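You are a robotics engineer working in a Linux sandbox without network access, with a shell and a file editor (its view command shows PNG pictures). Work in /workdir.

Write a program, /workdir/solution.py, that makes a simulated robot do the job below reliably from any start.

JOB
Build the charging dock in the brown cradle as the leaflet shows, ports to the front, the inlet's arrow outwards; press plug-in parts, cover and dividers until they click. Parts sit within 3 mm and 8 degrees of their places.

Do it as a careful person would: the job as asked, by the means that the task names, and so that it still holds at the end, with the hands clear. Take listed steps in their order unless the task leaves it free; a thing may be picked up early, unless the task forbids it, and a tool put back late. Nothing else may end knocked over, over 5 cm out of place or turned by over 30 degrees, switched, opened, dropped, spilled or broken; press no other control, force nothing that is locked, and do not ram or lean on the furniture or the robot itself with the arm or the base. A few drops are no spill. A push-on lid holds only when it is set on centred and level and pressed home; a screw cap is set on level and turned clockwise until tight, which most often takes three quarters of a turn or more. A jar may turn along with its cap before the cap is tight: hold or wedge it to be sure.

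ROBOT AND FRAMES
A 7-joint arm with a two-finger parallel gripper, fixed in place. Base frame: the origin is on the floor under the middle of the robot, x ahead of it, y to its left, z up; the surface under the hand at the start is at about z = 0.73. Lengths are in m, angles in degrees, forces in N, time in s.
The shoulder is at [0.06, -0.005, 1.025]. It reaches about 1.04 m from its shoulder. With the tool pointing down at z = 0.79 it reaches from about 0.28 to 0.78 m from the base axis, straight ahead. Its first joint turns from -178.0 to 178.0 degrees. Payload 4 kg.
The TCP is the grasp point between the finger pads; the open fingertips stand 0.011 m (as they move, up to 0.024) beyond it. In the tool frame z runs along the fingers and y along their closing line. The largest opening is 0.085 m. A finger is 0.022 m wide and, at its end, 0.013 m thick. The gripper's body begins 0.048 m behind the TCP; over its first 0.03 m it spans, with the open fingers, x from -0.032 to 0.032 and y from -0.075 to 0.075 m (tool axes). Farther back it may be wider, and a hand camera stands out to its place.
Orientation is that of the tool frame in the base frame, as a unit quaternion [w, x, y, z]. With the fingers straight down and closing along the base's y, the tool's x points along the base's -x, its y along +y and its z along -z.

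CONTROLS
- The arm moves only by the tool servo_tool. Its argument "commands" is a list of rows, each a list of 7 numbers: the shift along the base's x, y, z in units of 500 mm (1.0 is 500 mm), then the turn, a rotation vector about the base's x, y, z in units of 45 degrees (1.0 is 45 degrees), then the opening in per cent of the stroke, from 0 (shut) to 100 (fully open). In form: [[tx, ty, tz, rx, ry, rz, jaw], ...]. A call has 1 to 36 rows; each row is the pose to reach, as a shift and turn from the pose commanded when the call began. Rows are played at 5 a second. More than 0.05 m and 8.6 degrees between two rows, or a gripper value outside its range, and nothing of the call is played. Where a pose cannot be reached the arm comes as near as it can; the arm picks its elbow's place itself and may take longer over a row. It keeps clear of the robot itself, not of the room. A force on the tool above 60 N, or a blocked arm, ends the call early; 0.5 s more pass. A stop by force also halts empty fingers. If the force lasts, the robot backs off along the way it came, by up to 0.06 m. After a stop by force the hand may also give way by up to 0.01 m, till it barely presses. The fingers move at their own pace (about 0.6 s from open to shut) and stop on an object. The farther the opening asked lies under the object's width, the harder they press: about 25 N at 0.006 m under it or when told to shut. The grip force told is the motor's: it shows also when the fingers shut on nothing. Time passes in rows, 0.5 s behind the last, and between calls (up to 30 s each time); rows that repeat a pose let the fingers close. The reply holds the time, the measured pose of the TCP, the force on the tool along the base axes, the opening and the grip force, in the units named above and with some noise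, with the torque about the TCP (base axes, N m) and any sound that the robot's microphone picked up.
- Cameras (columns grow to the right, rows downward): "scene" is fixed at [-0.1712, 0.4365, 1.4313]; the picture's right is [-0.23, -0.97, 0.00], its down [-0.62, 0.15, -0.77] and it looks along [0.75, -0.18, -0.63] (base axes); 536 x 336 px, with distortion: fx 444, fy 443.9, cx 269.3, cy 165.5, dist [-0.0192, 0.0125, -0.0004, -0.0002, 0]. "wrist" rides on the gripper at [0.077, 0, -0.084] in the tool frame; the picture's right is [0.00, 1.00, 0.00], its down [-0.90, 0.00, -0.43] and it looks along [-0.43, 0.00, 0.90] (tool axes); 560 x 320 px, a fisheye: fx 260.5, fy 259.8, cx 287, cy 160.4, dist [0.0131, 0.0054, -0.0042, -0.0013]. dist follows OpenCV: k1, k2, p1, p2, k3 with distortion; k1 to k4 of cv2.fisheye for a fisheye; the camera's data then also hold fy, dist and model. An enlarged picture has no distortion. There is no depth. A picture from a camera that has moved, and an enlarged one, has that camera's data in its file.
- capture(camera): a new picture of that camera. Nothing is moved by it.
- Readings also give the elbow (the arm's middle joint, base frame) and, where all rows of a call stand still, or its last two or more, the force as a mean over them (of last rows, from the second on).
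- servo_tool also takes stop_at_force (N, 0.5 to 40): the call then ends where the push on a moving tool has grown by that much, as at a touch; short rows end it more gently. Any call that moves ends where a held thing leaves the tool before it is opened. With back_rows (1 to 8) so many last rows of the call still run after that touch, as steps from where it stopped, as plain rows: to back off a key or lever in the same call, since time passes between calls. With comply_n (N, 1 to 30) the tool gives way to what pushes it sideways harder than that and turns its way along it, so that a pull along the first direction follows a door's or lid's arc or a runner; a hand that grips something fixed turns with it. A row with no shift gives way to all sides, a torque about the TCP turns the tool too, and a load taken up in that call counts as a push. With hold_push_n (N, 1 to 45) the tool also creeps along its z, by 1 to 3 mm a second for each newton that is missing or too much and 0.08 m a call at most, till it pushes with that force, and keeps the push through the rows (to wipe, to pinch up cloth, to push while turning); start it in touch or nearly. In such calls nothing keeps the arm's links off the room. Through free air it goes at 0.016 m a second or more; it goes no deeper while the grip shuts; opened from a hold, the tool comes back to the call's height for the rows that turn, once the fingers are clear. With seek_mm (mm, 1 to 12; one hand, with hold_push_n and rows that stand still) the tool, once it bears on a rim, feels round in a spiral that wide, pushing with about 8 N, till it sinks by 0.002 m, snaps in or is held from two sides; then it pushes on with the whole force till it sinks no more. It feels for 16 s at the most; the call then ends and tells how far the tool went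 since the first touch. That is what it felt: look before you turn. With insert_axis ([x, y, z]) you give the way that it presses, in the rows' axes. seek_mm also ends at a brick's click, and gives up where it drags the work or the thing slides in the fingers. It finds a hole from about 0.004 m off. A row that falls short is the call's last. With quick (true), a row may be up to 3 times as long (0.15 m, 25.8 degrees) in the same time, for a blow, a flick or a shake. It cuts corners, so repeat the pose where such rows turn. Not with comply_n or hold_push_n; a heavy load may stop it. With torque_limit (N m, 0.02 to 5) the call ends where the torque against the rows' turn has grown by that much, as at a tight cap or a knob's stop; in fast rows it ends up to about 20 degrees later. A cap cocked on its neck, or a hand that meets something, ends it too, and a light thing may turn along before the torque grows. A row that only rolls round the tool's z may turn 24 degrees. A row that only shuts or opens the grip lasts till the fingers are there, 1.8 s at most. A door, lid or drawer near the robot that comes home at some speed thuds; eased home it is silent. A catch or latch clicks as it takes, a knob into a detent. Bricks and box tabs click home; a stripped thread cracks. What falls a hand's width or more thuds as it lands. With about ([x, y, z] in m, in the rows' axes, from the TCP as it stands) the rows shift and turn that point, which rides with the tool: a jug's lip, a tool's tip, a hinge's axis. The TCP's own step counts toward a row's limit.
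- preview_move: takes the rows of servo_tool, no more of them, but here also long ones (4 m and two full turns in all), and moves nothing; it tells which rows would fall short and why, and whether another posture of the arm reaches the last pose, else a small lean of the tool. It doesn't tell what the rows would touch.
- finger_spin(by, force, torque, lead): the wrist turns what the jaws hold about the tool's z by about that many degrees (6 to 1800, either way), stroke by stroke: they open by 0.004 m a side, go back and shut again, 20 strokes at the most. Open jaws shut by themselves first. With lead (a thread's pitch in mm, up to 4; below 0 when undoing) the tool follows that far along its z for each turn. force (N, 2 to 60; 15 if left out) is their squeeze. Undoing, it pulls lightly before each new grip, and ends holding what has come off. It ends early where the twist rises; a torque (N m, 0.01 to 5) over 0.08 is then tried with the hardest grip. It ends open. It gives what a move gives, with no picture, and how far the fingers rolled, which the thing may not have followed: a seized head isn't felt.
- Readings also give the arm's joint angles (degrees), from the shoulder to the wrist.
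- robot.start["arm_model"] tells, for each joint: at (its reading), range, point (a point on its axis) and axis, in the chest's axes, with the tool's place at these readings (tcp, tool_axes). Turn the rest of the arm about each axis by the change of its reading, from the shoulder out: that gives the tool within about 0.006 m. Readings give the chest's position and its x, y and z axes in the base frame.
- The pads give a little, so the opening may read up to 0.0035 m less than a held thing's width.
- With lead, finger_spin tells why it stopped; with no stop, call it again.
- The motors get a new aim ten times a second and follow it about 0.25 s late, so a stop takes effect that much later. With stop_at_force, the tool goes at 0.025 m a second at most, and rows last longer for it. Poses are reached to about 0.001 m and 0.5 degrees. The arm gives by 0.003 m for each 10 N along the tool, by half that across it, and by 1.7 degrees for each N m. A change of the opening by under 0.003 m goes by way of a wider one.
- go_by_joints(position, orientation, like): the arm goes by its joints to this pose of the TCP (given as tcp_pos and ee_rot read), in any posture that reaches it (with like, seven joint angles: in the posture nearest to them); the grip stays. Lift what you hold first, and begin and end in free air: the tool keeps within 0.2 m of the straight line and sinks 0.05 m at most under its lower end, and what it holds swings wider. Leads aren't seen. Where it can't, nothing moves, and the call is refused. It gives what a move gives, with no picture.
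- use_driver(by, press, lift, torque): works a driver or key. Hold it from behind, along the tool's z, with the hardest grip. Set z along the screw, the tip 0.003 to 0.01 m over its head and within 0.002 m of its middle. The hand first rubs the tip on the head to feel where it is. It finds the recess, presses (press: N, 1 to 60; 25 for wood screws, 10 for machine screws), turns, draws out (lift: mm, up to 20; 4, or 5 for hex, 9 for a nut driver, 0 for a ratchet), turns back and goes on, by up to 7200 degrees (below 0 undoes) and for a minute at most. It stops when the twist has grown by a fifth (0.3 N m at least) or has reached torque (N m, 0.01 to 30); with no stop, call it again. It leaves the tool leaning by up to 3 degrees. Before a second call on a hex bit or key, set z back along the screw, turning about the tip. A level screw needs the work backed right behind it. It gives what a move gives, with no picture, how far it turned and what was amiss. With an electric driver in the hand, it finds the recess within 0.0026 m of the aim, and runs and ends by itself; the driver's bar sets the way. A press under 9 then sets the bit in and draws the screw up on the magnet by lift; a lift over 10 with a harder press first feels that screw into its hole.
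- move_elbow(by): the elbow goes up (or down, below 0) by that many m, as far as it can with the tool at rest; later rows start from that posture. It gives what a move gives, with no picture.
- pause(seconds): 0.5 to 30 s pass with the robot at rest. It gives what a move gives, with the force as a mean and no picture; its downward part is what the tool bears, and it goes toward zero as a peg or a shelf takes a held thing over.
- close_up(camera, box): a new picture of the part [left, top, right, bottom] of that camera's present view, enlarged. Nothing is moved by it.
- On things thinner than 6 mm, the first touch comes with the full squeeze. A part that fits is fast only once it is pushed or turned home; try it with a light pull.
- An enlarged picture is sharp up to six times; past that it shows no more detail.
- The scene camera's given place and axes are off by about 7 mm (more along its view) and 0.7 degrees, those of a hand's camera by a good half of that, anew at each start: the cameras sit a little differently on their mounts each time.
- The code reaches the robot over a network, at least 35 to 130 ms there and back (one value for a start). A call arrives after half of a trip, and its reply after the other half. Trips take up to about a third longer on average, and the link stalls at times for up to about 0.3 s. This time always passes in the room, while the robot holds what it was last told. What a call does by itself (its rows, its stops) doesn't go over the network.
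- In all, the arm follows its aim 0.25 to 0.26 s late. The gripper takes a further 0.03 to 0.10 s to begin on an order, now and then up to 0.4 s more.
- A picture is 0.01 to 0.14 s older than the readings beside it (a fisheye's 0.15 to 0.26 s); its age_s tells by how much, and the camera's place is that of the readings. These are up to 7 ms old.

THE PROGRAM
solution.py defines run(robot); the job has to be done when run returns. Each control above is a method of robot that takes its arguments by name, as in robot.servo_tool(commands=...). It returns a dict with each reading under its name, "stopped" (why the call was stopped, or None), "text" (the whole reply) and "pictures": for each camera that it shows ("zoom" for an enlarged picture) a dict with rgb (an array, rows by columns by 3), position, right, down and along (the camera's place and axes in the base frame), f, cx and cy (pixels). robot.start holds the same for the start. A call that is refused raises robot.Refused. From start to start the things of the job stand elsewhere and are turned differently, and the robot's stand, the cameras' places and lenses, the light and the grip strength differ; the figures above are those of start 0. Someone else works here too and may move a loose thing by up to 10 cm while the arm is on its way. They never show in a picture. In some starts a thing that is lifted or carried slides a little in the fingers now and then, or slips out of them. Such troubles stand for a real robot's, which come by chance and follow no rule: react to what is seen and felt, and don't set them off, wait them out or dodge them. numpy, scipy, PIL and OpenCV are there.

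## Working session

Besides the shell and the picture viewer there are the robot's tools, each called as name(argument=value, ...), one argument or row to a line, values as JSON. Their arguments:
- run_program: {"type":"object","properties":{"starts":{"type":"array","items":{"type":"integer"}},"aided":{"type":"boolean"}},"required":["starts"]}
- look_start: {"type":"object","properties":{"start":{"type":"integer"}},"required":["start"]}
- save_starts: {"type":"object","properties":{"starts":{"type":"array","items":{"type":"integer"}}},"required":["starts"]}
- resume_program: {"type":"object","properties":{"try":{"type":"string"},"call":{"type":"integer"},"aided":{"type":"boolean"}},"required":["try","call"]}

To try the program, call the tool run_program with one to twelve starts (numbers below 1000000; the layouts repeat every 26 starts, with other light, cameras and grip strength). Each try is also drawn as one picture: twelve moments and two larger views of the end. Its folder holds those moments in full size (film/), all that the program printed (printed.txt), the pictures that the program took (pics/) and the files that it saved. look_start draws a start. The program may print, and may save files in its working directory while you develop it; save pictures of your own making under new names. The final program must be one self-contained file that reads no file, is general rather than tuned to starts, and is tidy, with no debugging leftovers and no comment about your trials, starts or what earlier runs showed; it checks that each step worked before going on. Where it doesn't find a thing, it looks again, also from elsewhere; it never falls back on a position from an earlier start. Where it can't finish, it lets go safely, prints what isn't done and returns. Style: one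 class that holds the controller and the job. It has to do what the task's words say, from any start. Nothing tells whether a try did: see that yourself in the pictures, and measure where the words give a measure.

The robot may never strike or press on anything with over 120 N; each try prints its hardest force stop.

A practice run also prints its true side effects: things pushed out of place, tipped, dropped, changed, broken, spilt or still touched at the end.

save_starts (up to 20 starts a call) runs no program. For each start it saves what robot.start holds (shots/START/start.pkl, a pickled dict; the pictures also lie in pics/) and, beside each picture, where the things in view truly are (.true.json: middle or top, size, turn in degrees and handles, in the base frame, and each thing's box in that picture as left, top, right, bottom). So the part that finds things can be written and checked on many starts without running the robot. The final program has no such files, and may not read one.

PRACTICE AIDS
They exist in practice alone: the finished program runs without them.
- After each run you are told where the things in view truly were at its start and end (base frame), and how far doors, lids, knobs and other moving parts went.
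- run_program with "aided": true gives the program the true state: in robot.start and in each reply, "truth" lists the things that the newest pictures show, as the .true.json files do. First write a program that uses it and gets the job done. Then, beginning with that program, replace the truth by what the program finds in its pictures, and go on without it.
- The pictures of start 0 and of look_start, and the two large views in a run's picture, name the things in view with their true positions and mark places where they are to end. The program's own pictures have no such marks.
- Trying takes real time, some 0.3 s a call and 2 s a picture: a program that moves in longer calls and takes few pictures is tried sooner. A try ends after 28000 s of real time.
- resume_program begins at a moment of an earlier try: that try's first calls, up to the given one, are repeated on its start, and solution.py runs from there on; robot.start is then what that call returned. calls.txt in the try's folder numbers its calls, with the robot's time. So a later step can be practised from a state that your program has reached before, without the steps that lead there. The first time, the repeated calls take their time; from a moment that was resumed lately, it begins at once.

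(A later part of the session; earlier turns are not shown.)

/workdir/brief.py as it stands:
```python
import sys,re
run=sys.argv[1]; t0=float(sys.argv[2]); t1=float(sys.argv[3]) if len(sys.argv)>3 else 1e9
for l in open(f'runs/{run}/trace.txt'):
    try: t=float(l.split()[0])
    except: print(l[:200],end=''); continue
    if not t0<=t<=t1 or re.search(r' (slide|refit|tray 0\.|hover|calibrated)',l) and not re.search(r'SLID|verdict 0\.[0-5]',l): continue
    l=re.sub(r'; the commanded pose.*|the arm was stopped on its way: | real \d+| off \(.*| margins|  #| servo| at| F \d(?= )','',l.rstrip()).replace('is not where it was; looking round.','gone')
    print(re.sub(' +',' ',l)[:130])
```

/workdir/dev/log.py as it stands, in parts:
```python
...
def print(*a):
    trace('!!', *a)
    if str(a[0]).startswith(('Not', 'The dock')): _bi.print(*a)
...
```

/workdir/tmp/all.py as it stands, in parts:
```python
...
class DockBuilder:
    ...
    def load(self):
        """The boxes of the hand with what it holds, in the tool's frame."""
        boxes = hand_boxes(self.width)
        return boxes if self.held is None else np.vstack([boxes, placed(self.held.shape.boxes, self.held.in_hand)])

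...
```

```bash
cd /workdir; cat src/35_find.py; cat t62.py t63.py t40.py
```

```text
# ---------------------------------------------------------------- finding things in pictures

# Ranges of hue (degrees), of saturation plus a quarter of the brightness (per cent), and of brightness (to 255).
ANY = (-999, 999)
COLOURS = dict(
    green=((105, 162), (27, 70), ANY), brown=((12, 31), (40, 78), ANY), beige=((30, 62), (24, 56), (85, 999)),
    white=(ANY, (-9, 45), (150, 999)), grey=(ANY, (-9, 31), (80, 200)), slate=(ANY, (-9, 28), (-99, 125)),
    pale=(ANY, (-9, 40), (90, 999)), steel=(ANY, (-9, 31), (45, 200)),
    blue=((198, 235), (42, 999), ANY), orange=((16, 37), (76, 999), ANY), red=((-12, 14), (52, 999), ANY),
    yellow=((37, 64), (62, 999), ANY), gold=((31, 52), (42, 85), ANY), teal=((156, 192), (36, 999), ANY))


def colour_map(view, colour):
    """How far each pixel is of a colour, from 0 to 1."""
    if colour == 'dark':
        return np.maximum(colour_map(view, 'slate'), np.clip((42 - np.max(cv2.split(blurred(view)), 0)) / 10, 0, 1))
    if colour == 'rough':
        size = 2 * int(1.3 * view.f / view.distance) + 1
        return cv2.dilate(length(edge_map(view)), np.ones((size, size)))
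    if colour == 'recess':
        light, size = np.mean(cv2.split(blurred(view)), 0), 2 * int(6 * view.f / view.distance) + 3
        dip = cv2.morphologyEx(light, cv2.MORPH_BLACKHAT, np.ones((size, size)))
        return np.clip((dip / (light + dip + 10) - 0.1) / 0.15, 0, 1)
    if colour in ('fins', 'mark'):
        light = np.min(cv2.split(blurred(view)), 0)
        size = 2 * int((1.3 if colour == 'fins' else 7) * view.f / view.distance) + 3
        thin = cv2.morphologyEx(light, cv2.MORPH_TOPHAT, np.ones((size, size))) / (light + 20)
        if colour == 'mark':
            return np.clip((thin - 0.25) / 0.15, 0, 1) * np.clip((light - 70) / 30, 0, 1)
        stripes = np.clip((thin - 0.12) / 0.12, 0, 1) * np.clip((light - 60) / 30, 0, 1)
        return np.minimum(cv2.blur(stripes, (2 * size - 1,) * 2) * 3, 1)
    hue, saturation, brightness = cv2.split(cv2.cvtColor(blurred(view), cv2.COLOR_RGB2HSV))
    share = 1.0
    for value, (low, high), soft in zip(((hue + 30) % 360 - 30, 100 * saturation + brightness / 10, brightness),
                                        COLOURS[colour], (5, 8, 25)):
        share = share * np.clip(np.minimum(value - low, high - value) / soft + 0.5, 0, 1)
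    return share


def edge_map(view):
    """Edges as vectors of twice their angle, so that both senses of an edge look alike."""
    image = blurred(view)
    dx, dy = (cv2.Sobel(image, cv2.CV_32F, *order, scale=1 / 4) for order in ((1, 0), (0, 1)))
    vectors = np.dstack([dot(dx, dx) - dot(dy, dy), 2 * dot(dx, dy)])
    strength = np.sqrt(length(vectors)) / (length(image) + 60)
    share = np.clip((strength - 0.02) / 0.05, 0, 1) * np.minimum(strength / cv2.dilate(strength + 1e-6, np.ones((3, 3))), 1) ** 2
    return unit(vectors) * share[..., None]


def read(view, name, pixels, blur=0.0):
    """Values of a colour's map or of the edges' map, blurred by about so many mm."""
    level = int(round(2 * np.log2(max(blur * view.f / view.distance, 1))))
    if (name, 0) not in view.layers:
        view.layers[name, 0] = (edge_map(view) if name == 'edges' else colour_map(view, name)).astype(np.float32)
    if (name, level) not in view.layers:
        sigma = 2 ** (level / 2)
        shrink = max(1, int(sigma / 1.4))
        small = cv2.resize(view.layers[name, 0], np.maximum(view.size // shrink, 1), interpolation=cv2.INTER_AREA)
        gain = float(np.hypot(1, sigma)) if name == 'edges' else 1
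        view.layers[name, level] = gain * cv2.GaussianBlur(small, (0, 0), sigma / shrink)
    image = view.layers[name, level]
    scale = image.shape[1::-1] / view.size
    return sample(image, pixels if (scale == 1).all() else pixels * scale + (scale - 1) / 2)


def contrast(shape, poses, view, blur):
    """For many poses: how far the skin's colour ends at each point of the body's silhouette, and which points count."""
    R, at = poses[:, :3, :3].transpose(0, 2, 1), poses[:, None, :3, 3]
    points, faces = shape.points[shape.body[::2]], shape.faces[shape.body[::2]]
    rays = (view.camera[:3, 3] - at) @ R.transpose(0, 2, 1) - points
    (inner, seen), (outer, clear) = (
        open_to(view, (points + faces.sum(1) * (shape.radius[0] / 1.2 + side * max(blur, 1))) @ R + at) for side in SIDES)
    seen &= clear & ((dot(rays, faces[:, 0]) > 0) != (dot(rays, faces[:, 1]) > 0))
    return (read(view, shape.skin, inner, blur) - read(view, shape.skin, outer, blur)) * seen, seen


def likeness(shape, poses, views, blur):
    """How well the views' colours and edges agree with a shape at each of many poses."""
    R, at = poses[:, :3, :3].transpose(0, 2, 1), poses[:, None, :3, 3]
    some = slice(None, None, len(shape.points) // 70 + 1)
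    spots, points, along = shape.spots @ R + at, shape.points[some] @ R + at, shape.along[some] @ R
    totals = np.zeros((6, len(poses)))
    for view in in_turn(views):
        eye = (view.camera[:3, 3] - at) @ R.transpose(0, 2, 1)
        pixels, seen = open_to(view, spots)
        weight = seen * np.abs(shape.weights) * np.clip(4 * dot(unit(eye - shape.spots), shape.normals), 0, 1)
        for colour in set(shape.colours):
            these = shape.colours == colour
            value = read(view, colour, pixels[:, these], blur)
            totals[0] += (np.where(shape.weights[these] > 0, value, 1 - value) * weight[:, these]).sum(1)
        totals[1] += weight.sum(1)
        pixels, seen = open_to(view, points)
        rays = eye - shape.points[some]
        seen &= (dot(rays, shape.faces[some, 0]) > 0) | (dot(rays, shape.faces[some, 1]) > 0)
        dx, dy = np.moveaxis(unit(project(view, points + along)[0] - pixels), 2, 0)
        edges = read(view, 'edges', pixels, blur)
        totals[2] += (np.minimum(edges[..., 0] * (dy * dy - dx * dx) - edges[..., 1] * 2 * dx * dy, 1) * seen).sum(1)
        totals[3] += seen.sum(1)
        if shape.skin:
            totals[4:] += np.sum(contrast(shape, poses, view, blur), 2)
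    return totals[0] / (totals[1] + 2) + totals[2] / (totals[3] + 10) + totals[4] / (totals[5] + 5)


def climb(shape, poses, views, steps, keep, level=True):
    """Lets each pose climb by random steps to where it is most like the views; the best ones are returned first."""
    chance, poses = np.random.default_rng(0), np.array(poses)
    arm = np.linalg.norm(shape.size) / 2
    for step in steps:
        for size in (step, step / 2):
            twist = chance.normal(size=(len(poses), 14, 6)) * size * (1, 1, not level, not level, not level, 1)
            twist[:, 0] = 0
            tried = np.repeat(poses, 14, 0)
            middles = tried[:, :3, :3] @ shape.middle + tried[:, :3, 3] + twist.reshape(-1, 6)[:, :3]
            tried[:, :3, :3] = Rotation.from_rotvec(twist.reshape(-1, 6)[:, 3:] / arm).as_matrix() @ tried[:, :3, :3]
            tried[:, :3, 3] = middles - tried[:, :3, :3] @ shape.middle
            scores = likeness(shape, tried, views, 0.6 * step).reshape(-1, 14)
            poses = tried.reshape(-1, 14, 4, 4)[np.arange(len(poses)), scores.argmax(1)]
        order = np.argsort(-scores.max(1))[:max(keep, len(poses) // 2)]
        poses = poses[order]
    return poses[:keep]


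def nearby(shape, T, views):
    """The few level poses near a pose in which a large thing is most like the views."""
    poses = np.array([T @ flat(x, y, 0, yaw) for x in range(-80, 81, 5) for y in range(-40, 41, 5) for yaw in range(-6, 7, 3)])
    scores = np.concatenate([likeness(shape, part, views, 4) for part in np.array_split(poses, 4)])
    return poses[np.argsort(-scores)[:5]]


def peaks(views, colour, area, heights, size, screens=NO_BOXES):
    """The points at some heights over a level grid round which the views show a colour over about this size, the best first."""
    grid = area + np.outer(heights, (0, 0, 1))[:, None, None]
    total, count = np.zeros((2,) + grid.shape[:3])
    for view in in_turn(views):
        pixels, seen = open_to(view, grid)
        for level, clear in zip(grid, seen):
            clear[clear] = ~hidden(level[clear], view.camera[:3, 3], screens)
        total += read(view, colour, pixels, 1.5) * seen
        count += seen
    share, width = total / (count + (0.3 if len(grid) == 1 else 1)), size / length(area[0, 1] - area[0, 0]) * np.array([0, 1, 1])
    share = ndimage.gaussian_filter(share, width / 3.5) - 0.7 * ndimage.gaussian_filter(share, width)
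    found = (share >= ndimage.maximum_filter(share, (width + (3, 0, 0)).astype(int) | 1)) & (share > 0.1 / np.sqrt(len(grid)))
    return grid[found][np.argsort(-share[found])]


def level_grid(T, xs, ys, z, pitch):
    return apply(T, np.stack(np.meshgrid(np.arange(*xs, pitch), np.arange(*ys, pitch), [z]), -1)[:, :, 0])


def within(area, point):
    return length((area - point)[..., :2]).min() < 5


def cropped(views, point, size):
    """The parts of those views, five at most, that best show a field of this size round a point."""
    parts = []
    for view in views:
        (middle,), (depth,) = project(view, point[None])
        half = size / 2 * view.f / max(depth, 50)
        low, high = (np.clip(middle + s * half, 0, view.size).astype(int) for s in SIDES)
        if depth > 50 and (high - low).min() > half:
            window = np.s_[low[1]:high[1], low[0]:high[0]]
            parts.append(Record(rgb=view.rgb[window], camera=view.camera, f=view.f, middle=view.middle - low, size=high - low,
                                distance=depth, covered=np.ascontiguousarray(view.covered[window]), layers={}))
    return sorted(parts, key=lambda part: -np.prod(part.size) * part.distance / part.f ** 2)[:5]


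def views_of(shape, T, views):
    return cropped(views, apply(T, shape.spots.mean(0)), 50 + length(shape.size))


def agreement(shape, T, views, screens=NO_BOXES):
    """The share of a shape's visible spots that have their colour in the views."""
    spots, normals = apply(T, shape.spots), shape.normals @ T[:3, :3].T
    screens, hits, total = np.vstack([grown(placed(shape.boxes, T), -0.45), screens]), 0, 1
    for view in views:
        eye = view.camera[:3, 3]
        pixels, seen = open_to(view, spots)
        seen &= ~hidden(spots + normals, eye, screens)
        weight = seen * np.abs(shape.weights) * np.clip(4 * dot(unit(eye - spots), normals) - 0.4, 0, 1)
        for colour in set(shape.colours[weight > 0]):
            these = shape.colours == colour
            value = read(view, colour, pixels[these])
            hits += np.where(shape.weights[these] > 0, value, 1 - value) @ weight[these]
        total += weight.sum()
    return hits / total


def verdict(shape, T, views, screens=NO_BOXES):
    """From 0 to 1: how well the views bear out a shape's edges and colours."""
    shares = [support(shape, T, views, screens), agreement(shape, T, views, screens)]
    if shape.skin:
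        totals, points = np.array([0.0, 3.0]), apply(T, shape.points[shape.body[::2]])
        for view in views:
            totals += np.concatenate(contrast(shape, T[None], view, 0)) @ ~hidden(points, view.camera[:3, 3], screens)
        shares.append(np.clip(1.15 * totals[0] / totals[1], 0, 1))
    elif shape is SHAPES['sink']:
        shares.append(shares[0])
    return np.prod(shares) ** (1 / len(shares))


QUARTER_TURNS = Rotation.create_group('O').as_matrix().round()
FACES_DOWN = [np.eye(3), turn(0, -90), turn(0, 90), turn(1, 90), turn(1, -90), turn(0, 180)]


def resting(shape, R):
    """The pose of a shape with these axes that stands on z = 0 with its middle over the origin."""
    return pose((*-(R @ shape.middle)[:2], -(shape.hull @ R[2]).min()), R)


def levelled(shape, T):
    """The nearest pose in which one of a shape's faces is level."""
    k = np.abs(T[2, :3]).argmax()
    R = Rotation.align_vectors([(0, 0, 1)], [T[:3, k] * np.sign(T[2, k])])[0].as_matrix() @ T[:3, :3]
    return pose(apply(T, shape.middle) - R @ shape.middle, R)


def plumb(points, boxes):
    """For each box and each point, whether the point lies over or under the box."""
    axes = boxes[:, 6:].reshape(-1, 3, 3)
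    local = ((points - boxes[:, None, :3]) * (1, 1, 0)) @ axes
    return (np.abs(local) < boxes[:, None, 3:6]).all(2)


def floors_at(point, boxes, reach):
    """The heights of the highest of some level boxes under a point and round it."""
    spots = point + reach * np.array([(0, 0, 0), (1, 0, 0), (-1, 0, 0), (0, 1, 0), (0, -1, 0)])
    tops = boxes[:, 2] + boxes[:, 5]
    return np.unique(np.where(plumb(spots, boxes), tops[:, None], tops.min()).max(0).round(1))


def lies_flat(kind, T):
    return kind in PLATES and abs(T[2, 0]) > 0.997


def bedded(shape, T, boxes):
    """The nearest pose in which a face is level and rests on the boxes under it, if these are close."""
    T = levelled(shape, T)
    drop = apply(T, shape.hull)[:, 2].min() - floors_at(apply(T, shape.middle), boxes, 0)[0]
    return shifted(T, (0, 0, -drop)) if abs(drop) < 2 else T


def footing(shape, T, world):
    """From 0 to 1: how likely it is that a thing rests like this."""
    boxes = placed(shape.boxes, T)
    afloat, sunk = gap(boxes, np.vstack([world.ground, world.loose]), 10), -gap(boxes, world.firm, 1)
    leaning, on_edge = np.abs(T[2, :3]).max() < 0.96, shape.size[0] < 6 and abs(T[2, 0]) < 0.4
    return (1 - 0.03 * np.clip(max(min(afloat, 9), sunk) - 1, 0, 16)) * (1 - 0.04 * leaning - 0.04 * (T[2, 2] < 0.98) - 0.15 * on_edge)


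def best_fit(shape, poses, views, screens, spread=(3, 3, 3, 8, 8, 8), reaches=(2, 1.2, 0.7), odds=lambda T: 1):
    """The verdict and pose of the best of some poses, after fitting each."""
    poses = [fit(shape, T, views, screens, reaches, (T, np.eye(3), spread)) for T in poses]
    return max(((verdict(shape, T, views, screens) * odds(T), T) for T in poses), key=lambda found: found[0])


LEVEL = (5, 5, 0.3, 0.1, 0.1, 5)
STANDING = (1, 1, 0.5, 2, 3, 2)
LEANING = (2, 2, 0.5, 4, 4, 3)


def flipped(shape, T, axis):
    """The pose in which a thing's body takes the same room, turned half round one of its axes."""
    body = flat(0, 0, shape.boxes[0, 2])
    return T @ body @ pose(R=turn(axis, 180)) @ inverse(body)


def lead(kind, T, views, screens):
    """By how much the views bear out a pose better than they do the thing turned end for end."""
    shape = SHAPES[kind]
    turned = [flipped(shape, T, axis) for axis in ((0, 1, 2) if kind == 'inlet' else (2,))]
    scores = [np.sqrt(support(shape, U, views, screens) * agreement(shape, U, views, screens)) for U in (T, *turned)]
    return scores[0] - max(scores[1:])


def match_large(shape, seed, floor, views, screens, odds):
    """The verdict and best pose of a large thing that stands on its foot near a seed."""
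    starts = [flat(*seed[:2], floor, yaw) @ flat(x * shape.size[0], 0)
              for yaw in range(0, 360, 15) for x in (-0.25, 0, 0.25)]
    poses = [T @ flat(0, 0, 0, yaw) for T in climb(shape, starts, views, (14, 8, 4, 2), 2) for yaw in (0, 180)]
    return best_fit(shape, poses, views, screens, LEVEL, (4, 2, 1.2, 0.7), odds)


def righted(shape, found, views, screens, odds):
    """The best verdict and pose of a small thing, after trying its body turned onto each of its other faces."""
    if found[0] < 0.3:
        return found
    body = pose(shape.boxes[0, :3])
    others = [found[1] @ body @ pose(R=R) @ inverse(body) for R in QUARTER_TURNS]
    others = sorted(others, key=lambda T: -verdict(shape, T, views, screens) * odds(T))[:8]
    return max(found, best_fit(shape, others, views, screens, reaches=(3, 2, 1.2, 0.7), odds=odds), key=lambda f: f[0])


def match_small(shape, starts, views, screens, odds):
    """The verdict and best pose of a small thing that may stand, lie or lean near some starting poses."""
    wide = (7, 5) * int(shape.size.max() > 40)
    level = climb(shape, starts, views, (*wide, 4, 2.5, 1.5), 12)
    upright = climb(shape, starts[starts[:, 2, 2] > 0.9], views, (*wide, 4, 2.5, 1.5, 0.8), 2)
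    free = climb(shape, [*level, *upright], views, (*wide[1:], 4, 3, 2, 1.2, 0.7), 3, level=False)
    found = max(best_fit(shape, [*level[:2], *free], views, screens, odds=odds),
                best_fit(shape, upright, views, screens, LEVEL, odds=odds), key=lambda f: f[0])
    return righted(shape, found, views, screens, odds)


def match_tumbled(kind, seed, views, screens, odds):
    """The verdict and best pose of a thing that may lie any way near a seed."""
    shape, chance, large = SHAPES[kind], np.random.default_rng(0), kind in LARGE
    R = Rotation.from_quat(chance.normal(size=(40000 if large else 2500, 4))).as_matrix()
    R = R[(np.abs(R[:, 2, 0]) < 0.4) & (R[:, 2, 2] > -0.2)] if large else R
    step = np.sqrt(shape.size.max()) * (0.7 if large else 0.85)
    starts = np.tile(np.eye(4), (len(R), 1, 1))
    starts[:, :3, :3] = R
    starts[:, :3, 3] = seed - R @ shape.middle + chance.normal(size=(len(R), 3)) * ((22, 22, 10) if large else step)
    scores = np.concatenate([likeness(shape, part, views, 0.7 * step) for part in np.array_split(starts, len(R) // 1000)])
    poses = climb(shape, starts[np.argsort(-scores)[:128]], views, np.geomspace(step, 1, 7), 4, level=False)
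    if large:
        poses = [T if T[2, 2] > -0.2 else flipped(shape, T, 0) for T in poses]
        return best_fit(shape, poses + [flipped(shape, T, 2) for T in poses], views, screens, reaches=(4, 2, 1.2, 0.7), odds=odds)
    return righted(shape, best_fit(shape, poses, views, screens, odds=odds), views, screens, odds)


def search(kind, count, views, area, world):
    """Up to count things of a kind within a level grid, as (verdict, pose), the best first.

    world has the boxes of the ground that they may stand on, of its firm part without pockets, of the loose things, of the room
    that is taken and of all that screens the view; for each of its slots, the poses in which such a thing may stand there;
    its mirages are points where a closer look has found no such thing, and its guesses are poses that one may be near.
    """
    shape, (colour, height, size) = SHAPES[kind], SIGNS_OF[kind]
    field = 2 * shape.size[0] if kind in LARGE else 30 + 1.7 * shape.size.max()

    def trust(point):
        return 0.85 ** sum(length((point - mirage)[:2]) < 15 for mirage in world.mirages)

    def odds(T):
        return footing(shape, T, world)

    def sifted(found):
        kept, taken = [], world.taken
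        for score, T in sorted(found, key=lambda f: -f[0] * trust(apply(f[1], shape.middle))):
            if len(kept) < count and gap(placed(shape.boxes, T), taken) > -min(3, shape.size.min() / 4):
                kept.append((score, T))
                taken = np.vstack([taken, placed(shape.boxes, T)])
        return kept

    def sure(found):
        return [T for score, T in sifted(found) if score > 0.68]

    guesses = [T for T in world.guesses if within(area, apply(T, shape.middle))]
    found = [best_fit(shape, [T], views_of(shape, T, views), world.screens, odds=lambda T: 0.97) for T in guesses]
    found += [best_fit(shape, poses, views_of(shape, poses[0], views), world.screens, LEANING, (3, 2, 1.2, 0.7))
              for poses in world.slots if within(area, poses[0][:3, 3])]
    if len(sure(found)) < count or guesses:
        seeds = peaks(views, colour, area, [height], size, world.screens)
        seeds = seeds[~plumb(seeds, world.loose).any(0)]
        if kind in LARGE:
            for rank, seed in enumerate(seeds[:12]):
                if rank < 3 or not sure(found):
                    found += [match_large(shape, seed, floor, cropped(views, seed, field), world.screens, odds)
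                              for floor in floors_at(seed, world.ground, 0)]
        else:
            trials = []
            for seed in seeds[:16]:
                near = cropped(views, seed, field)
                starts = np.array([flat(*seed[:2], floor, yaw) @ resting(shape, R) for floor in floors_at(seed, world.ground, 10)
                                   for R in FACES_DOWN for yaw in range(0, 360, 30)])
                first = starts[np.argsort(-likeness(shape, starts, near, 3))[:8]]
                promise = trust(seed) * likeness(shape, climb(shape, first, near, (4, 2), 1), near, 1)[0] - 0.02 * len(trials)
                trials.append((promise, starts, seed))
            for rank, (_, starts, seed) in enumerate(sorted(trials, key=lambda trial: -trial[0])[:count + 5]):
                if rank < count + 2 or len(sure(found)) < count:
                    found.append(match_small(shape, starts, cropped(views, seed, field), world.screens, odds))
    if len(sure(found)) < count and kind != 'tray':
        views = [masked(view, np.vstack([NO_BOXES] + [placed(shape.boxes, T) for T in sure(found)])) for view in views]
        seeds = peaks(views, colour, area[::2, ::2], range(8, 72, 9), size, world.screens)
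        near = [T for _, T in sifted(found)[len(sure(found)):][:1]] + guesses
        for seed in [apply(T, shape.middle) for T in near] + list(seeds[:count + 2]):
            if len(sure(found)) < count:
                found.append(match_tumbled(kind, seed, cropped(views, seed, field), world.screens, odds))
    return sifted(found)
from t40 import *
import resource
for run,t in (('030_start22',727),('030_start53',1030),('030_start25',400)):
    d=load_log(run); ts=np.array([l['t'] for l in d.views.L]); n=int(np.searchsorted(ts,t+0.6)-1)
    for k in range(2):
        b,l=state(run,n); Bi=inverse(b.bench)
        th=min([t for t in b.loose() if t.pose is not None],key=lambda t:np.linalg.norm(apply(t.pose,t.shape.middle)-l['point']))
        th.rakes=k; t0=time.time()
        print(th.kind,apply(Bi@th.pose,th.shape.middle),yaw_of(Bi@th.pose),'shoulder',apply(Bi,b.arm.shoulder))
        chain(b,th,run+' '+th.kind); print('%.0f s'%(time.time()-t0))
print(resource.getrusage(resource.RUSAGE_SELF).ru_maxrss//1024)
from t40 import *
run='030_start31'; L=load_log(run).views.L
def replay(run,n0,n1,ns,kinds):
    b,l=state(run,ns); d=load_log(run,l['mount']); views=d.views[n0:n1]; Bi=inverse(b.bench)
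    for k in kinds:
        for t in b.loose(k): t.pose=None
    for k in kinds:
        t0=time.time(); area=level_grid(b.bench,*WORK_AREA,0,3); colour,height,size=SIGNS_OF[k]
        print(k,'seeds',apply(Bi,peaks(views,colour,area,[height],size,b.obstacles()[1:])[:10])[:,:2].round().tolist())
        for s,T in b.seek(k,len(b.loose(k)),views,area): print('  ',k,'%.2f'%s,apply(Bi@T,SHAPES[k].middle).round(),T[2,:3],'%.0fs'%(time.time()-t0))
if __name__=='__main__':
    replay(run,0,13,25,['cover','sink'])
    replay(run,13,25,25,['cover','sink'])
    replay(run,82,94,93,['sink'])
from lib import *
def chain(b,th,label):
    step=[x for x in STEPS if x.kind==th.kind and not any(t.seat is x for t in b.things)][0]; Bi=inverse(b.bench); out=[]
    th.failed=[]
    for k in range(5):
        t0=time.time(); m=b.next_move(th,b.places_for([step],th.kind,th.kind in EITHER_WAY))
        if m is None:
            s=b.plan_raking(th); out.append('None; rake %s'%(s and (apply(Bi,s[0][:3,3]).round(),apply(Bi,s[1][:3,3]).round(),s[0][:3,2].round(2)),))
            if s: th.pose=shifted(th.pose,s[1][:3,3]-s[0][:3,3]); th.laid=False; continue
            break
        out.append('%s%s c%.1f w%.0f t%.0f/%.0f m%s %.0fs'%('rough '*m.rough,m.place.seat and m.place.seat.host,m.cost,m.width,*(180-tilt_of(T@m.grip) for T in (th.pose,m.place.pose)),np.array(m.margins),time.time()-t0))
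        th.pose=m.place.pose; th.laid=m.place.seat is None
        if not m.place.steady and th.kind in PLATES and abs(th.pose[2,0])<0.8:
            out[-1]='TIP '+out[-1]; th.pose=bedded(th.shape,shifted(levelled(th.shape,pose(th.pose[:3,3],rotation(30*np.sign(th.pose[2,0])*unit(np.cross(th.pose[:3,0],(0,0,1))))@th.pose[:3,:3])),(0,0,0)),b.obstacles(th)); th.pose[2,3]=b.bench[2,3]+th.shape.size[0]/2
        if not m.place.steady and th.kind in LARGE: out[-1]='left %.0f '%tilt_of(th.pose)+out[-1]; break
        if m.place.seat is step: break
    print(label,' > '.join(out),flush=True)
def state(run,n):
    s=int(run.split('start')[1]); l=load_log(run).views.L[n]; return restore(l['state'],s),l
if __name__=='__main__':
  for run,n,kind in (('023_start7',76,'fuse'),('023_start10',94,'blue')):
    b,l=state(run,n)
    th=min([t for t in b.loose(kind) if t.pose is not None],key=lambda t:np.linalg.norm(apply(t.pose,t.shape.middle)-l['point']))
    chain(b,th,run+kind)
  rng=np.random.default_rng(0)
  for run,n,kind in (('023_start11',200,'divider'),('023_start9',30,'wall'),('023_start7',30,'wall'),('023_start4',190,'divider')):
    for k in range(4):
        b,l=state(run,n); th=b.loose(kind)[0]; b.held=None
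        while True:
            x,y=rng.uniform(-300,250),rng.uniform(-200,40); z=14*(abs(x+110)<145 and abs(y+125)<30)
            th.pose=b.bench@flat(x,y,z,rng.uniform(0,360))@resting(th.shape,FACES_DOWN[3+k%2])
            if gap(placed(th.shape.boxes,shifted(th.pose,(0,0,1))),b.obstacles(th))>0.5: break
        chain(b,th,'%s %s %.0f %.0f %.0f:'%(run[4:],kind,x,y,z))
```

```bash
cd /workdir; python3 brief.py 031_start79 820 1150 | cut -c1-220 | head -70; echo; python3 brief.py 031_start62 520 1300 | cut -c1-200 | head -90
```

```text
 884 inspect blue 0.92 lead 0.28
 884 !! Trouble: there is no way to grip the blue
 884 === step 11 blue call 485
 911 inspect blue 0.93 lead 0.26
 911 rake blue [926. -41. 763.] [952. -56. 763.] [ 0.58 -0.52 -0.62]
 944 499 stop8 False w 0.0 touch
 965 inspect blue 0.93 lead 0.27
 965 !! Trouble: there is no way to grip the blue
 965 === step 11 blue call 511
 988 inspect blue 0.93 lead 0.26
 988 !! Trouble: there is no way to grip the blue
 988 === step 11 blue call 518
1014 inspect blue 0.93 lead 0.26
1014 !! Trouble: there is no way to grip the blue
1014 === step 11 blue call 525
1046 inspect blue 0.93 lead 0.26
1046 !! Trouble: there is no way to grip the blue
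1046 === step 11 blue call 532
1079 inspect blue 0.93 lead 0.26
1079 !! Trouble: there is no way to grip the blue
1079 === step 11 blue call 539
1104 inspect blue 0.93 lead 0.26
1104 !! Trouble: there is no way to grip the blue
1104 === step 11 blue call 546
1130 inspect blue 0.93 lead 0.26
1130 !! Trouble: there is no way to grip the blue
1130 === step 11 blue call 553

 524 gripped inlet width 24.1 for 24.0
 544 311 stop4 [-0.4 0.2 12.7] w 24.1 touch
 546 312 stop7 [ 0.4 0.8 12.8] w 24.1 touch
 547 313 hold8 seek3 [ 0.1 -3.1 1. ] w 24.1 it sank and bears again, or is held from two sides
 557 put inlet (1.8 -1.2 1.0 | 1.2 0.7 0.6)
 562 after inlet (1.6 -1.3 0.0 | 0.0 -0.0 0.1) 0.62 0.53 lead 0.16 view 60
 562 === step 5 sink call 318
 576 inspect sink 0.92 lead -0.00
 576 plan sink > board cost 2.1 w 14.0 [6. 6.] tilts 0 0
 593 hover sink verdict 0.00 change (-0.0 0.0 -0.0 | 0.0 -0.0 -0.1) view 63
 593 !! Trouble: the sink has moved
 593 === step 5 sink call 331
 604 inspect sink 0.90 lead -0.00
 604 plan sink > board cost 2.2 w 14.0 [6. 6.] tilts 0 0
 613 344 stop5 False w 25.9 touch
 618 !! Trouble: the fingers met something the sink
 618 === step 5 sink call 347
 626 inspect sink 0.87 lead 0.00
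 626 plan sink > board cost 2.7 w 18.0 [6. 6.] tilts 1 0
 636 360 stop5 False w 30.1 touch
 642 !! Trouble: the fingers met something the sink
 642 === step 5 sink call 363
 659 inspect sink 0.34
 659 !! The sink gone
 678 found sink 0.77 [ -55. -221. 14.] [0.01 0. 1. ]
 693 inspect sink 0.89 lead 0.00
 693 plan sink > board cost 2.6 w 18.0 [6. 6.] tilts 0 0
 708 gripped sink width 18.0 for 18.0
 715 401 go_by False w 0.0 the held thing left the tool
 718 !! Trouble: the held thing left the tool
 718 === step 5 sink call 402
 719 !! The sink has slipped out.
 736 found sink 0.55 [ -3. -37. 25.] [-1. -0.07 0. ]
 777 inspect sink 0.43
 777 !! The sink gone
 849 found orange 0.66 [ 58. -57. 7.] [-0.03 -0.93 0.36]
 849 found sink 0.53 [-56. -12. 25.] [-0.96 -0.21 -0.18]
 888 inspect sink 0.53 lead -0.00
 909 inspect sink 0.46
 909 !! Trouble: the sink was not found
 909 === step 5 sink call 468
 943 found sink 0.53 [ 1. -16. 34.] [-1. 0.09 -0.02]
 979 inspect sink 0.45
 979 !! The sink gone
1051 found orange 0.68 [ 57. -57. 8.] [-0.01 -1. 0.02]
1051 found sink 0.50 [ -1. -58. 21.] [-0.96 -0.13 0.24]
1110 inspect sink 0.56 lead -0.00
1122 inspect sink 0.48
1122 !! Trouble: the sink was not found
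1122 === step 5 sink call 538
1146 found orange 0.64 [ 57. -57. 8.] [-0.02 -1. 0. ]
1146 found sink 0.60 [ -85. -205. 14.] [0.01 0.03 1. ]
1146 found sink 0.50 [ 0. -58. 23.] [-0.93 -0.21 0.31]
1188 inspect sink 0.58 lead 0.00
1201 inspect sink 0.47
1201 !! The sink gone
1265 found orange 0.63 [ 57. -57. 8.] [ 0. -1. 0.06]
1265 found sink 0.51 [-53. 3. 27.] [0.57 0.08 0.82]
```

```bash
cd /workdir; python3 brief.py 031_start54 100 1400 | cut -c1-200 | head -150; cat vt.py calls.py; ls runs/031_start54 runs/031_start54/film
```

```text
 101 inspect fuse 0.84 lead 0.00
 101 plan fuse > tray cost 7.0 w 11.0 [6. 6.] tilts 1 0
 117 gripped fuse width 10.8 for 11.0
 130 64 stop3 [ 0. -0.1 0.5] w 10.8 touch
 132 put fuse (-0.2 -0.1 0.5 | -0.2 0.2 -0.0)
 145 inspect blue 0.88 lead 0.22
 145 plan blue > None cost 12.6 w 18.0 [3. 6.] tilts 12 0
 172 gripped blue width 18.1 for 18.0
 184 91 stop3 [-0.3 0.5 -0.2] w 18.1 touch
 186 put blue (-0.2 -0.2 0.6 | -0.0 -0.0 -0.1)
 199 inspect case 0.84 lead 0.11
 199 plan case > cradle cost 2.7 w 53.4 [6. 6.] tilts 0 0
 218 gripped case width 53.5 for 53.4
 228 116 stop4 [ 0.5 0.8 -0.2] w 53.5 touch
 231 put case (-0.1 0.8 -0.2 | -0.2 -0.2 0.0)
 235 after case (0.1 0.6 -0.0 | 0.0 0.0 -0.0) 0.77 0.74 lead 0.11 view 24
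 235 === step 1 board call 121
 249 inspect board 0.90 lead 0.82
 249 plan board > case cost 7.6 w 20.5 [6. 3.] tilts 15 15
 266 gripped board width 20.1 for 20.5
 288 148 stop4 [-0.1 0.9 0.6] w 20.1 touch
 291 put board (-0.5 0.6 0.6 | 0.1 -0.3 0.1)
 296 after board (-0.4 0.2 -0.0 | 0.0 0.0 -0.2) 0.82 0.88 lead 0.88 view 29
 296 === step 2 fan call 153
 308 inspect fan 0.86 lead -0.00
 308 plan fan > case cost 2.3 w 10.0 [6. 6.] tilts 0 0
 333 gripped fan width 10.9 for 10.0
 347 178 stop4 [0.3 0.3 0.5] w 10.4 touch
 350 put fan (-0.1 -0.4 0.5 | 0.0 0.1 -0.2)
 355 after fan (0.1 -0.1 -0.0 | -0.0 -0.0 0.3) 0.72 0.46 lead -0.00 view 34
 355 === step 3 wall call 183
 367 inspect wall 0.95 lead 0.00
 367 plan wall > case cost 1.6 w 3.0 [6. 6.] tilts 0 0
 386 gripped wall width 2.3 for 3.0
 396 208 stop4 [ 0.5 -0.3 -0.1] w 2.3 touch
 400 put wall (0.4 0.4 -0.1 | 0.2 0.2 0.2)
 405 after wall (0.4 -0.4 -0.0 | 0.0 0.0 0.0) 0.74 0.88 lead 0.00 view 39
 405 === step 4 inlet call 213
 414 inspect inlet 0.74 lead 0.23
 414 plan inlet > case cost 3.0 w 24.0 [6. 6.] tilts 0 0
 428 gripped inlet width 23.9 for 24.0
 445 237 stop4 [ 0.3 0.1 -0. ] w 23.9 touch
 449 put inlet (0.1 0.6 -0.0 | 0.4 0.1 0.3)
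 454 after inlet (-0.2 0.5 -0.0 | -0.0 0.0 1.4) 0.62 0.57 lead 0.20 view 44
 454 === step 5 sink call 242
 466 inspect sink 0.88 lead -0.00
 466 plan sink > board cost 2.0 w 14.0 [6. 6.] tilts 1 0
 485 gripped sink width 14.3 for 14.0
 496 266 stop4 [ 0.4 -0.3 1.3] w 14.3 touch snap
 499 put sink (0.4 -0.0 1.3 | -0.2 0.1 0.1)
 504 after sink (-0.1 -0.0 0.0 | -0.0 0.0 0.1) 0.83 0.83 lead -0.00 view 49
 504 === step 6 sink call 271
 519 inspect sink 0.88 lead 0.00
 519 plan sink > board cost 2.3 w 14.0 [6. 6.] tilts 1 0
 538 gripped sink width 14.0 for 14.0
 552 297 stop4 [-0.6 0.1 1.6] w 14.0 touch snap
 555 put sink (0.6 0.4 1.6 | 0.1 -0.2 0.2)
 560 after sink (-0.0 0.5 0.0 | 0.0 -0.0 0.1) 0.60 0.68 lead -0.00 view 54
 560 === step 7 fuse call 302
 574 inspect fuse 0.82 lead -0.00
 574 plan fuse > board cost 1.8 w 11.0 [6. 6.] tilts 4 0
 590 gripped fuse width 10.5 for 11.0
 602 326 stop4 [0. 0.4 4.9] w 10.5 touch
 604 327 stop10 [ 1.3 -0.5 -0.4] w 10.5 touch snap
 606 put fuse (1.4 0.4 -0.4 | -0.1 -0.1 -0.0)
 611 after fuse (0.5 0.3 0.0 | -0.0 -0.0 -0.2) 0.83 0.84 lead 0.00 view 59
 611 === step 8 blue call 332
 625 inspect blue 0.88 lead 0.11
 625 plan blue > tray cost 11.1 w 18.0 [6. 6.] tilts 3 0
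 645 gripped blue width 18.1 for 18.0
 648 351 go_by False w 0.0 the held thing left the tool
 652 !! Trouble: the held thing left the tool
 652 === step 8 blue call 352
 653 !! The blue has slipped out.
 667 found blue 0.54 [-181. -168. 20.] [-0.01 0.09 1. ]
 667 found divider 0.61 [ -89. -175. 10.] [-0.99 0.11 -0. ]
 667 found divider 0.54 [ -60. -126. 36.] [-0.25 0. 0.97]
 667 found divider 0.44 [ -25. -131. 34.] [ 0.22 -0.01 0.98]
 667 363 go_by False w 0.0 thud, thud, thud
 709 inspect blue 0.51 lead 0.15
 720 inspect blue 0.51 lead 0.17
 733 inspect blue 0.68 lead 0.07
 757 inspect blue 0.92 lead 0.24
 757 plan blue > tray cost 14.9 w 18.0 [6. 6.] tilts 44 45
 789 gripped blue width 18.1 for 18.0
 843 refused [11.5 55.9 1.4 45.5 -8.8 65.9 32. ] [ 4. 55. -0. 51. -21. 62. -116.] [764. 146. 891.]
 873 refused [ 36.3 32.8 -1.2 97.1 -28.2 50.6 -79.3] [69. 66. -0. 28. 22. 86. 89.] [417. 612. 891.]
 896 !! Trouble: the tray was not where it had been
 896 === step 8 blue call 447
 941 refused [10.9 55.9 0.3 45.6 -8.1 65.8 31.6] [ 28. 61. -0. 40. 22. 72. 107.] [747. 242. 891.]
 975 !! Trouble: the tray was not where it had been
 975 === step 8 blue call 491
 990 499 stop3 [ 0.4 0.4 -0.5] w 18.1 touch
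 992 put blue (0.9 -0.1 -0.5 | -0.0 -0.4 0.4)
1008 inspect blue 0.87 lead 0.12
1008 plan blue > board cost 4.0 w 14.0 [6. 3.] tilts 1 0
1022 gripped blue width 13.9 for 14.0
1037 526 stop4 [0.4 0.1 4.4] w 13.9 touch
1039 527 stop10 [ 0.4 0.7 -0.4] w 13.9 snap
1042 put blue (-0.2 0.8 -0.4 | 0.1 0.0 0.2)
1048 after blue (0.2 -0.1 0.0 | -0.0 0.0 0.1) 0.80 0.88 lead -0.00 view 104
1048 === step 9 orange call 533
1063 inspect orange 0.93 lead 0.08
1063 plan orange > board cost 3.8 w 14.0 [6. 1.7] tilts 2 0
1079 gripped orange width 14.4 for 14.0
1099 559 stop4 [ 0.2 -0.3 4.4] w 14.2 touch
1101 560 stop10 [ 0.1 -0.2 1.2] w 14.2 touch snap
1104 put orange (0.3 -0.0 1.2 | 0.1 0.0 0.1)
1109 after orange (0.0 0.6 0.0 | -0.0 -0.0 0.2) 0.78 0.67 lead -0.00 view 109
1109 === step 10 blue call 565
1125 inspect blue 0.81 lead 0.12
1125 plan blue > tray cost 9.9 w 18.0 [6. 6.] tilts 10 15
1143 gripped blue width 17.9 for 18.0
1143 581 stop12 False w 17.9 touch
1148 !! Trouble: the blue is stuck
1148 === step 10 blue call 584
1159 inspect blue 0.90 lead 0.22
1159 plan blue > tray cost 14.0 w 18.0 [6. 6.] tilts 15 75
1179 gripped blue width 18.6 for 18.0
1225 refused [ 22. 58.4 2.9 40.1 7.7 70.4 -42.9] [ 4. 55. -0. 51. -21. 62. -116.] [764. 146. 891.]
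1265 !! Trouble: the tray was not where it had been
1265 === step 10 blue call 648
1324 refused [ 21.7 58.7 2.4 39.4 7.8 71.1 -42.6] [ 28. 61. -0. 40. 22. 72. 107.] [747. 242. 891.]
1342 690 go_by False w 18.2 thud, thud, thud, thud
1358 !! Trouble: the tray was not where it had been
1358 === step 10 blue call 701
# views by time: vt.py cols scale RUN:t,t,t ... (the last view up to each time)
from lib import *
ims=[]
for a in sys.argv[3:]:
    run,nums=a.split(':'); run=run if '_' in run else os.environ.get('B','024')+'_start'+run; d=load_log(run); ts=np.array([l['t'] for l in d.views.L])
    for t in map(float,nums.split(',')):
        n=int(np.searchsorted(ts,t+0.6)-1); v=d.views[n]; nxt=d.views.L[min(n+1,len(ts)-1)]
        items=[(SHAPES[k],T) for k,T in v.log.get('items') or []]
        if not items: items=[(SHAPES[k],T) for k,T,s in nxt['things'] if T is not None and k not in('leaflet','cradle') and np.linalg.norm(apply(T,SHAPES[k].middle)-v.log['point'])<45]
        if os.environ.get('PLAIN'): items=[]
        ims.append(cv2.resize(draw(v,items,run.split('start')[1]+':%d t%d'%(n,t)),(512,512)))
mont(ims,'tmp/a.png',int(sys.argv[1]),float(sys.argv[2]))
from t66 import *
run=sys.argv[1]; a,b=map(int,sys.argv[2:4])
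for blk in re.split(r'(?m)^#(?=\d+ )',open(f'runs/{run}/texts.txt').read())[1:]:
    n=int(blk.split()[0])
    if a<=n<=b:
        g=lambda k:(lambda m:m.group(1) if m else '')(re.search(r'(?m)^ ?'+k+r': (.*)',blk))
        print(n,re.sub("'position.*|'commands': |servo_tool|[{}']",'',blk.split('\n')[0])[len(str(n)):][:75],'t',g('t'),g('tcp_pos'),'F',g('ft_force'),g('mean force'),'M',g('moment'),'w',g('width'),g('heard'),'STOP'*('stopped' in blk))
runs/031_start54:
calls.txt
film
film.png
log.pkl
pics
printed.txt
solution.py
texts.txt
trace.txt

runs/031_start54/film:
00_0s.png
01_60s.png
02_132s.png
03_224s.png
04_317s.png
05_490s.png
06_699s.png
07_1022s.png
08_1195s.png
09_1475s.png
10_1730s.png
11_2083s.png
```

```bash
cd /workdir; python3 calls.py 031_start54 342 353; python3 calls.py 031_start54 572 600;  PLAIN=1 B=031 python3 vt.py 3 1.0 54:145,619,625,641,1119,1125; cat shots/2/pics/*scene*.true.json 2>/dev/null | python3 -c "
import json,sys
d=json.load(sys.stdin)
for t in (d if isinstance(d,list) else d.get('things',d)): print(str(t)[:200])
" | head -40
```

```text
342  go_by_joints  t 637.9 [0.3884, 0.3613, 0.8202] F [-0.2, 0.2, -0.7]  M [0.03, 0.0, -0.01] w 0.03  
343  pause seconds: 0.5  t 639.0 [0.3884, 0.3612, 0.8198] F [-0.9, -1.0, 0.1] [0.17, -0.09, 0.12] M [0.03, 0.04, -0.01] w 0.03  
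344  close_up camera: wrist  t   F   M  w   
345   (3, [-0.1, -0.2, -17.9, 0.5, -0.4, -0.1, 30.0])  t 640.4 [0.3876, 0.3607, 0.8022] F [0.1, -0.7, -0.1]  M [0.01, 0.01, 0.01] w 0.03  
346   (9, [1.2, 1.1, -28.0, 0.0, -0.0, 0.0, 30.0]), stop_at_force: 5  t 642.8 [0.389, 0.3624, 0.7742] F [1.0, -0.1, -0.1]  M [-0.02, 0.0, 0.05] w 0.03  
347   (1, [0.0, 0.0, 0.0, 0.0, 0.0, 0.0, 0.0])  t 643.8 [0.3885, 0.3626, 0.7755] F [0.0, 0.5, 0.3] [-0.77, 0.02, 1.82] M [0.21, -0.3, 0.32] w 0.0181  
348  pause seconds: 0.5  t 644.9 [0.3891, 0.3626, 0.7749] F [-2.3, 0.6, 4.3] [-0.3, 0.13, 2.9] M [-0.03, -0.16, -0.06] w 0.0181  
349   (5, [0.0, 0.0, 18.0, 0.0, 0.0, 0.0, 0.0]), stop_at_force: 12  t 646.5 [0.3889, 0.3627, 0.791] F [0.5, 1.1, -5.7]  M [0.27, -0.55, 0.02] w 0.0181  
350   (4, [0.0, 0.0, 27.0, 0.0, 0.0, 0.0, 0.0])  t 647.9 [0.3907, 0.3613, 0.8175] F [0.0, -2.3, 2.4]  M [-0.27, 0.66, -0.02] w 0.0181  
351  go_by_joints  t 650.4 [0.3938, 0.3691, 0.8189] F [0.0, -0.7, -0.6]  M [0.04, 0.0, 0.0] w 0.0  STOP
352   (3, [0.0, 0.0, 15.0, 0.0, 0.0, 0.0, 0.0])  t 651.6 [0.3945, 0.3686, 0.8329] F [0.8, 0.8, 0.0]  M [0.0, 0.0, 0.04] w 0.0  
353  pause seconds: 0.5  t 652.7 [0.3945, 0.3685, 0.8326] F [0.2, -0.8, -0.1] [-0.11, -0.04, -0.1] M [0.03, 0.0, 0.0] w 0.0  
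572  close_up camera: wrist  t   F   M  w   
573   (1, [0.0, 0.0, 0.0, 0.0, 0.0, 0.0, 30.0])  t 1134.5 [0.3305, 0.3261, 0.8393] F [0.2, -0.2, 0.1] [0.01, -0.09, -0.2] M [0.0, 0.01, 0.02] w 0.03  
574  go_by_joints  t 1136.3 [0.3278, 0.3156, 0.8244] F [0.4, 0.2, 0.1]  M [0.03, -0.01, 0.02] w 0.03  
575  pause seconds: 0.5  t 1137.4 [0.3276, 0.3156, 0.8242] F [0.0, -0.6, 0.5] [0.23, 0.14, -0.05] M [0.01, 0.0, 0.01] w 0.03  
576  close_up camera: wrist  t   F   M  w   
577   (3, [0.7, 0.3, -18.2, -0.5, 0.7, -0.4, 30.0])  t 1138.8 [0.3279, 0.3156, 0.8055] F [0.1, 0.5, -0.3]  M [0.0, 0.0, 0.01] w 0.03  
578   (8, [-2.5, -4.5, -27.5, -0.0, 0.0, -0.0, 30.0]), stop_at_force: 5  t 1141.0 [0.3259, 0.3109, 0.7794] F [0.6, 0.0, 0.0]  M [0.03, 0.02, 0.01] w 0.03  
579   (1, [0.0, 0.0, 0.0, 0.0, 0.0, 0.0, 0.0])  t 1142.0 [0.3262, 0.3101, 0.7801] F [-2.3, -1.5, -0.6] [-1.11, -0.9, 1.87] M [0.5, -0.55, 0.11] w 0.0179  
580  pause seconds: 0.5  t 1143.1 [0.3269, 0.3105, 0.7794] F [0.0, -1.0, 4.0] [-0.91, -0.96, 2.64] M [-0.1, 0.07, -0.09] w 0.0179  
581   (5, [0.0, 0.0, 18.0, 0.0, 0.0, 0.0, 0.0]), stop_at_force: 12  t 1144.1 [0.3266, 0.3109, 0.7798] F [-0.2, -1.9, 3.2]  M [-0.28, 0.05, 0.07] w 0.0179  STOP
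582   (1, [0.0, 0.0, 0.0, 0.0, 0.0, 0.0, 30.0])  t 1145.1 [0.3266, 0.3119, 0.7799] F [0.6, -0.7, 1.5] [-0.47, -0.18, 0.27] M [-0.02, 0.0, -0.01] w 0.0306  
583   (5, [2.5, 4.5, 27.5, 0.0, 0.0, 0.0, 30.0])  t 1146.7 [0.3281, 0.3151, 0.8072] F [-0.6, 0.0, 0.0]  M [0.03, -0.01, -0.03] w 0.0306  
584   (3, [0.0, 0.0, 18.0, 0.0, 0.0, 0.0, 30.0])  t 1147.9 [0.3285, 0.3158, 0.824] F [-0.9, 0.1, 0.8]  M [0.01, -0.04, -0.01] w 0.0306  
585  pause seconds: 0.5  t 1149.0 [0.3281, 0.3153, 0.8239] F [0.9, -0.5, 0.6] [-0.41, 0.01, -0.1] M [0.0, 0.01, 0.01] w 0.0306  
586  go_by_joints  t 1150.7 [0.4282, 0.2504, 0.8487] F [-0.3, -1.0, 0.7]  M [0.04, -0.01, -0.01] w 0.0306  
587  go_by_joints  t 1152.9 [0.5746, 0.1797, 0.8248] F [-0.1, 0.6, -0.3]  M [0.01, -0.02, 0.02] w 0.0306  
588  pause seconds: 0.5  t 1154.0 [0.5746, 0.1796, 0.8247] F [-0.9, -0.4, -0.6] [-0.02, -0.14, 0.34] M [0.0, 0.01, 0.0] w 0.0306  
589  close_up camera: wrist  t   F   M  w   
590  go_by_joints  t 1158.3 [0.6036, 0.1667, 0.8275] F [0.8, 0.1, 0.1]  M [0.0, -0.02, -0.04] w 0.0306  
591  pause seconds: 0.5  t 1159.4 [0.6036, 0.1668, 0.8275] F [0.1, 0.8, 0.2] [0.08, 0.3, -0.01] M [0.03, 0.0, 0.01] w 0.0306  
592  close_up camera: wrist  t   F   M  w   
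593   (1, [0.0, 0.0, 0.0, 0.0, 0.0, 0.0, 30.0])  t 1169.1 [0.6036, 0.1668, 0.8275] F [-0.5, 0.4, 0.7] [-0.1, 0.28, 0.12] M [-0.01, -0.02, 0.03] w 0.0306  
594  go_by_joints  t 1171.7 [0.6214, 0.1676, 0.8077] F [0.4, 0.6, 0.2]  M [-0.04, 0.0, 0.02] w 0.0306  
595  pause seconds: 0.5  t 1172.8 [0.6214, 0.1673, 0.8076] F [-0.7, -0.1, 0.3] [0.01, 0.34, -0.1] M [0.0, 0.01, -0.01] w 0.0306  
596  close_up camera: wrist  t   F   M  w   
597   (3, [0.6, 0.7, -18.3, -1.1, 0.7, -0.1, 30.0])  t 1174.2 [0.6225, 0.1684, 0.7896] F [0.0, -0.4, 0.5]  M [0.02, -0.01, 0.01] w 0.0306  
598   (9, [-6.4, 3.4, -27.0, -0.0, -0.0, -0.0, 30.0]), stop_at_force: 5  t 1176.6 [0.6148, 0.1706, 0.7625] F [0.7, -0.4, 0.2]  M [-0.01, 0.01, 0.0] w 0.0306  
599   (1, [0.0, 0.0, 0.0, 0.0, 0.0, 0.0, 0.0])  t 1177.6 [0.6148, 0.1706, 0.7625] F [0.1, 0.6, -0.3] [-0.39, 0.0, -0.05] M [0.04, 0.0, -0.01] w 0.0186  
600  pause seconds: 0.5  t 1178.7 [0.6148, 0.1706, 0.7625] F [-0.8, 0.9, -0.8] [0.12, -0.13, 0.19] M [-0.01, 0.03, 0.0] w 0.0186  
{'name': 'dock case', 'centre': [0.45, 0.528, 0.738], 'size': [0.188, 0.058, 0.017], 'yaw': -49.0, 'tilt': 0, 'foot_top_z': [0.73, 0.747], 'box': [155, 195, 213, 247]}
{'name': 'main board', 'centre': [0.842, 0.175, 0.739], 'size': [0.13, 0.046, 0.018], 'yaw': 39.0, 'tilt': 0, 'foot_top_z': [0.73, 0.748], 'box': [237, 121, 273, 136]}
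{'name': 'mains inlet', 'centre': [0.334, 0.519, 0.743], 'size': [0.019, 0.024, 0.026], 'yaw': -179.0, 'tilt': 0, 'foot_top_z': [0.73, 0.756], 'box': [193, 238, 205, 253]}
{'name': 'insulating wall', 'centre': [0.403, 0.423, 0.751], 'size': [0.003, 0.046, 0.033], 'yaw': -45.0, 'tilt': 0, 'foot_top_z': [0.735, 0.768], 'box': [218, 210, 234, 220]}
{'name': 'small fan', 'centre': [0.274, 0.452, 0.745], 'size': [0.01, 0.03, 0.03], 'yaw': -102.0, 'tilt': 0, 'foot_top_z': [0.73, 0.76], 'box': [228, 244, 234, 262]}
{'name': 'fuse carrier', 'centre': [0.599, 0.397, 0.751], 'size': [0.022, 0.011, 0.025], 'yaw': 45.0, 'tilt': 1, 'foot_top_z': [0.738, 0.763], 'box': [211, 170, 219, 179]}
{'name': 'heat sink', 'centre': [0.279, 0.507, 0.743], 'size': [0.018, 0.014, 0.027], 'yaw': 167.0, 'tilt': 0, 'foot_top_z': [0.73, 0.757], 'box': [205, 252, 212, 265]}
{'name': 'heat sink', 'centre': [0.467, 0.208, 0.743], 'size': [0.018, 0.014, 0.027], 'yaw': -91.0, 'tilt': 0, 'foot_top_z': [0.73, 0.757], 'box': [285, 180, 293, 191]}
{'name': 'blue port module', 'centre': [0.392, 0.364, 0.751], 'size': [0.018, 0.016, 0.026], 'yaw': 135.0, 'tilt': 4, 'foot_top_z': [0.737, 0.765], 'box': [244, 207, 252, 218]}
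{'name': 'orange port module', 'centre': [0.388, 0.265, 0.743], 'size': [0.018, 0.016, 0.026], 'yaw': 110.0, 'tilt': 1, 'foot_top_z': [0.73, 0.756], 'box': [278, 201, 286, 211]}
{'name': 'blue port module', 'centre': [0.601, 0.179, 0.738], 'size': [0.018, 0.016, 0.026], 'yaw': 62.0, 'tilt': 90, 'foot_top_z': [0.73, 0.746], 'box': [277, 157, 283, 165]}
{'name': 'blue port module', 'centre': [0.582, 0.372, 0.745], 'size': [0.018, 0.016, 0.026], 'yaw': 167.0, 'tilt': 78, 'foot_top_z': [0.735, 0.756], 'box': [220, 173, 229, 180]}
{'name': 'orange port module', 'centre': [0.542, 0.129, 0.743], 'size': [0.018, 0.016, 0.026], 'yaw': -165.0, 'tilt': 1, 'foot_top_z': [0.73, 0.756], 'box': [298, 161, 306, 170]}
{'name': 'dock cover', 'centre': [0.684, 0.081, 0.748], 'size': [0.188, 0.058, 0.036], 'yaw': 107.0, 'tilt': 0, 'foot_top_z': [0.73, 0.766], 'box': [270, 123, 322, 157]}
{'name': 'teal divider', 'centre': [0.47, 0.356, 0.765], 'size': [0.005, 0.046, 0.054], 'yaw': -45.0, 'tilt': 0, 'foot_top_z': [0.738, 0.792], 'box': [234, 183, 249, 200]}
{'name': 'teal divider', 'centre': [0.503, 0.323, 0.765], 'size': [0.005, 0.046, 0.054], 'yaw': -45.0, 'tilt': 0, 'foot_top_z': [0.738, 0.792], 'box': [240, 174, 256, 190]}
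```

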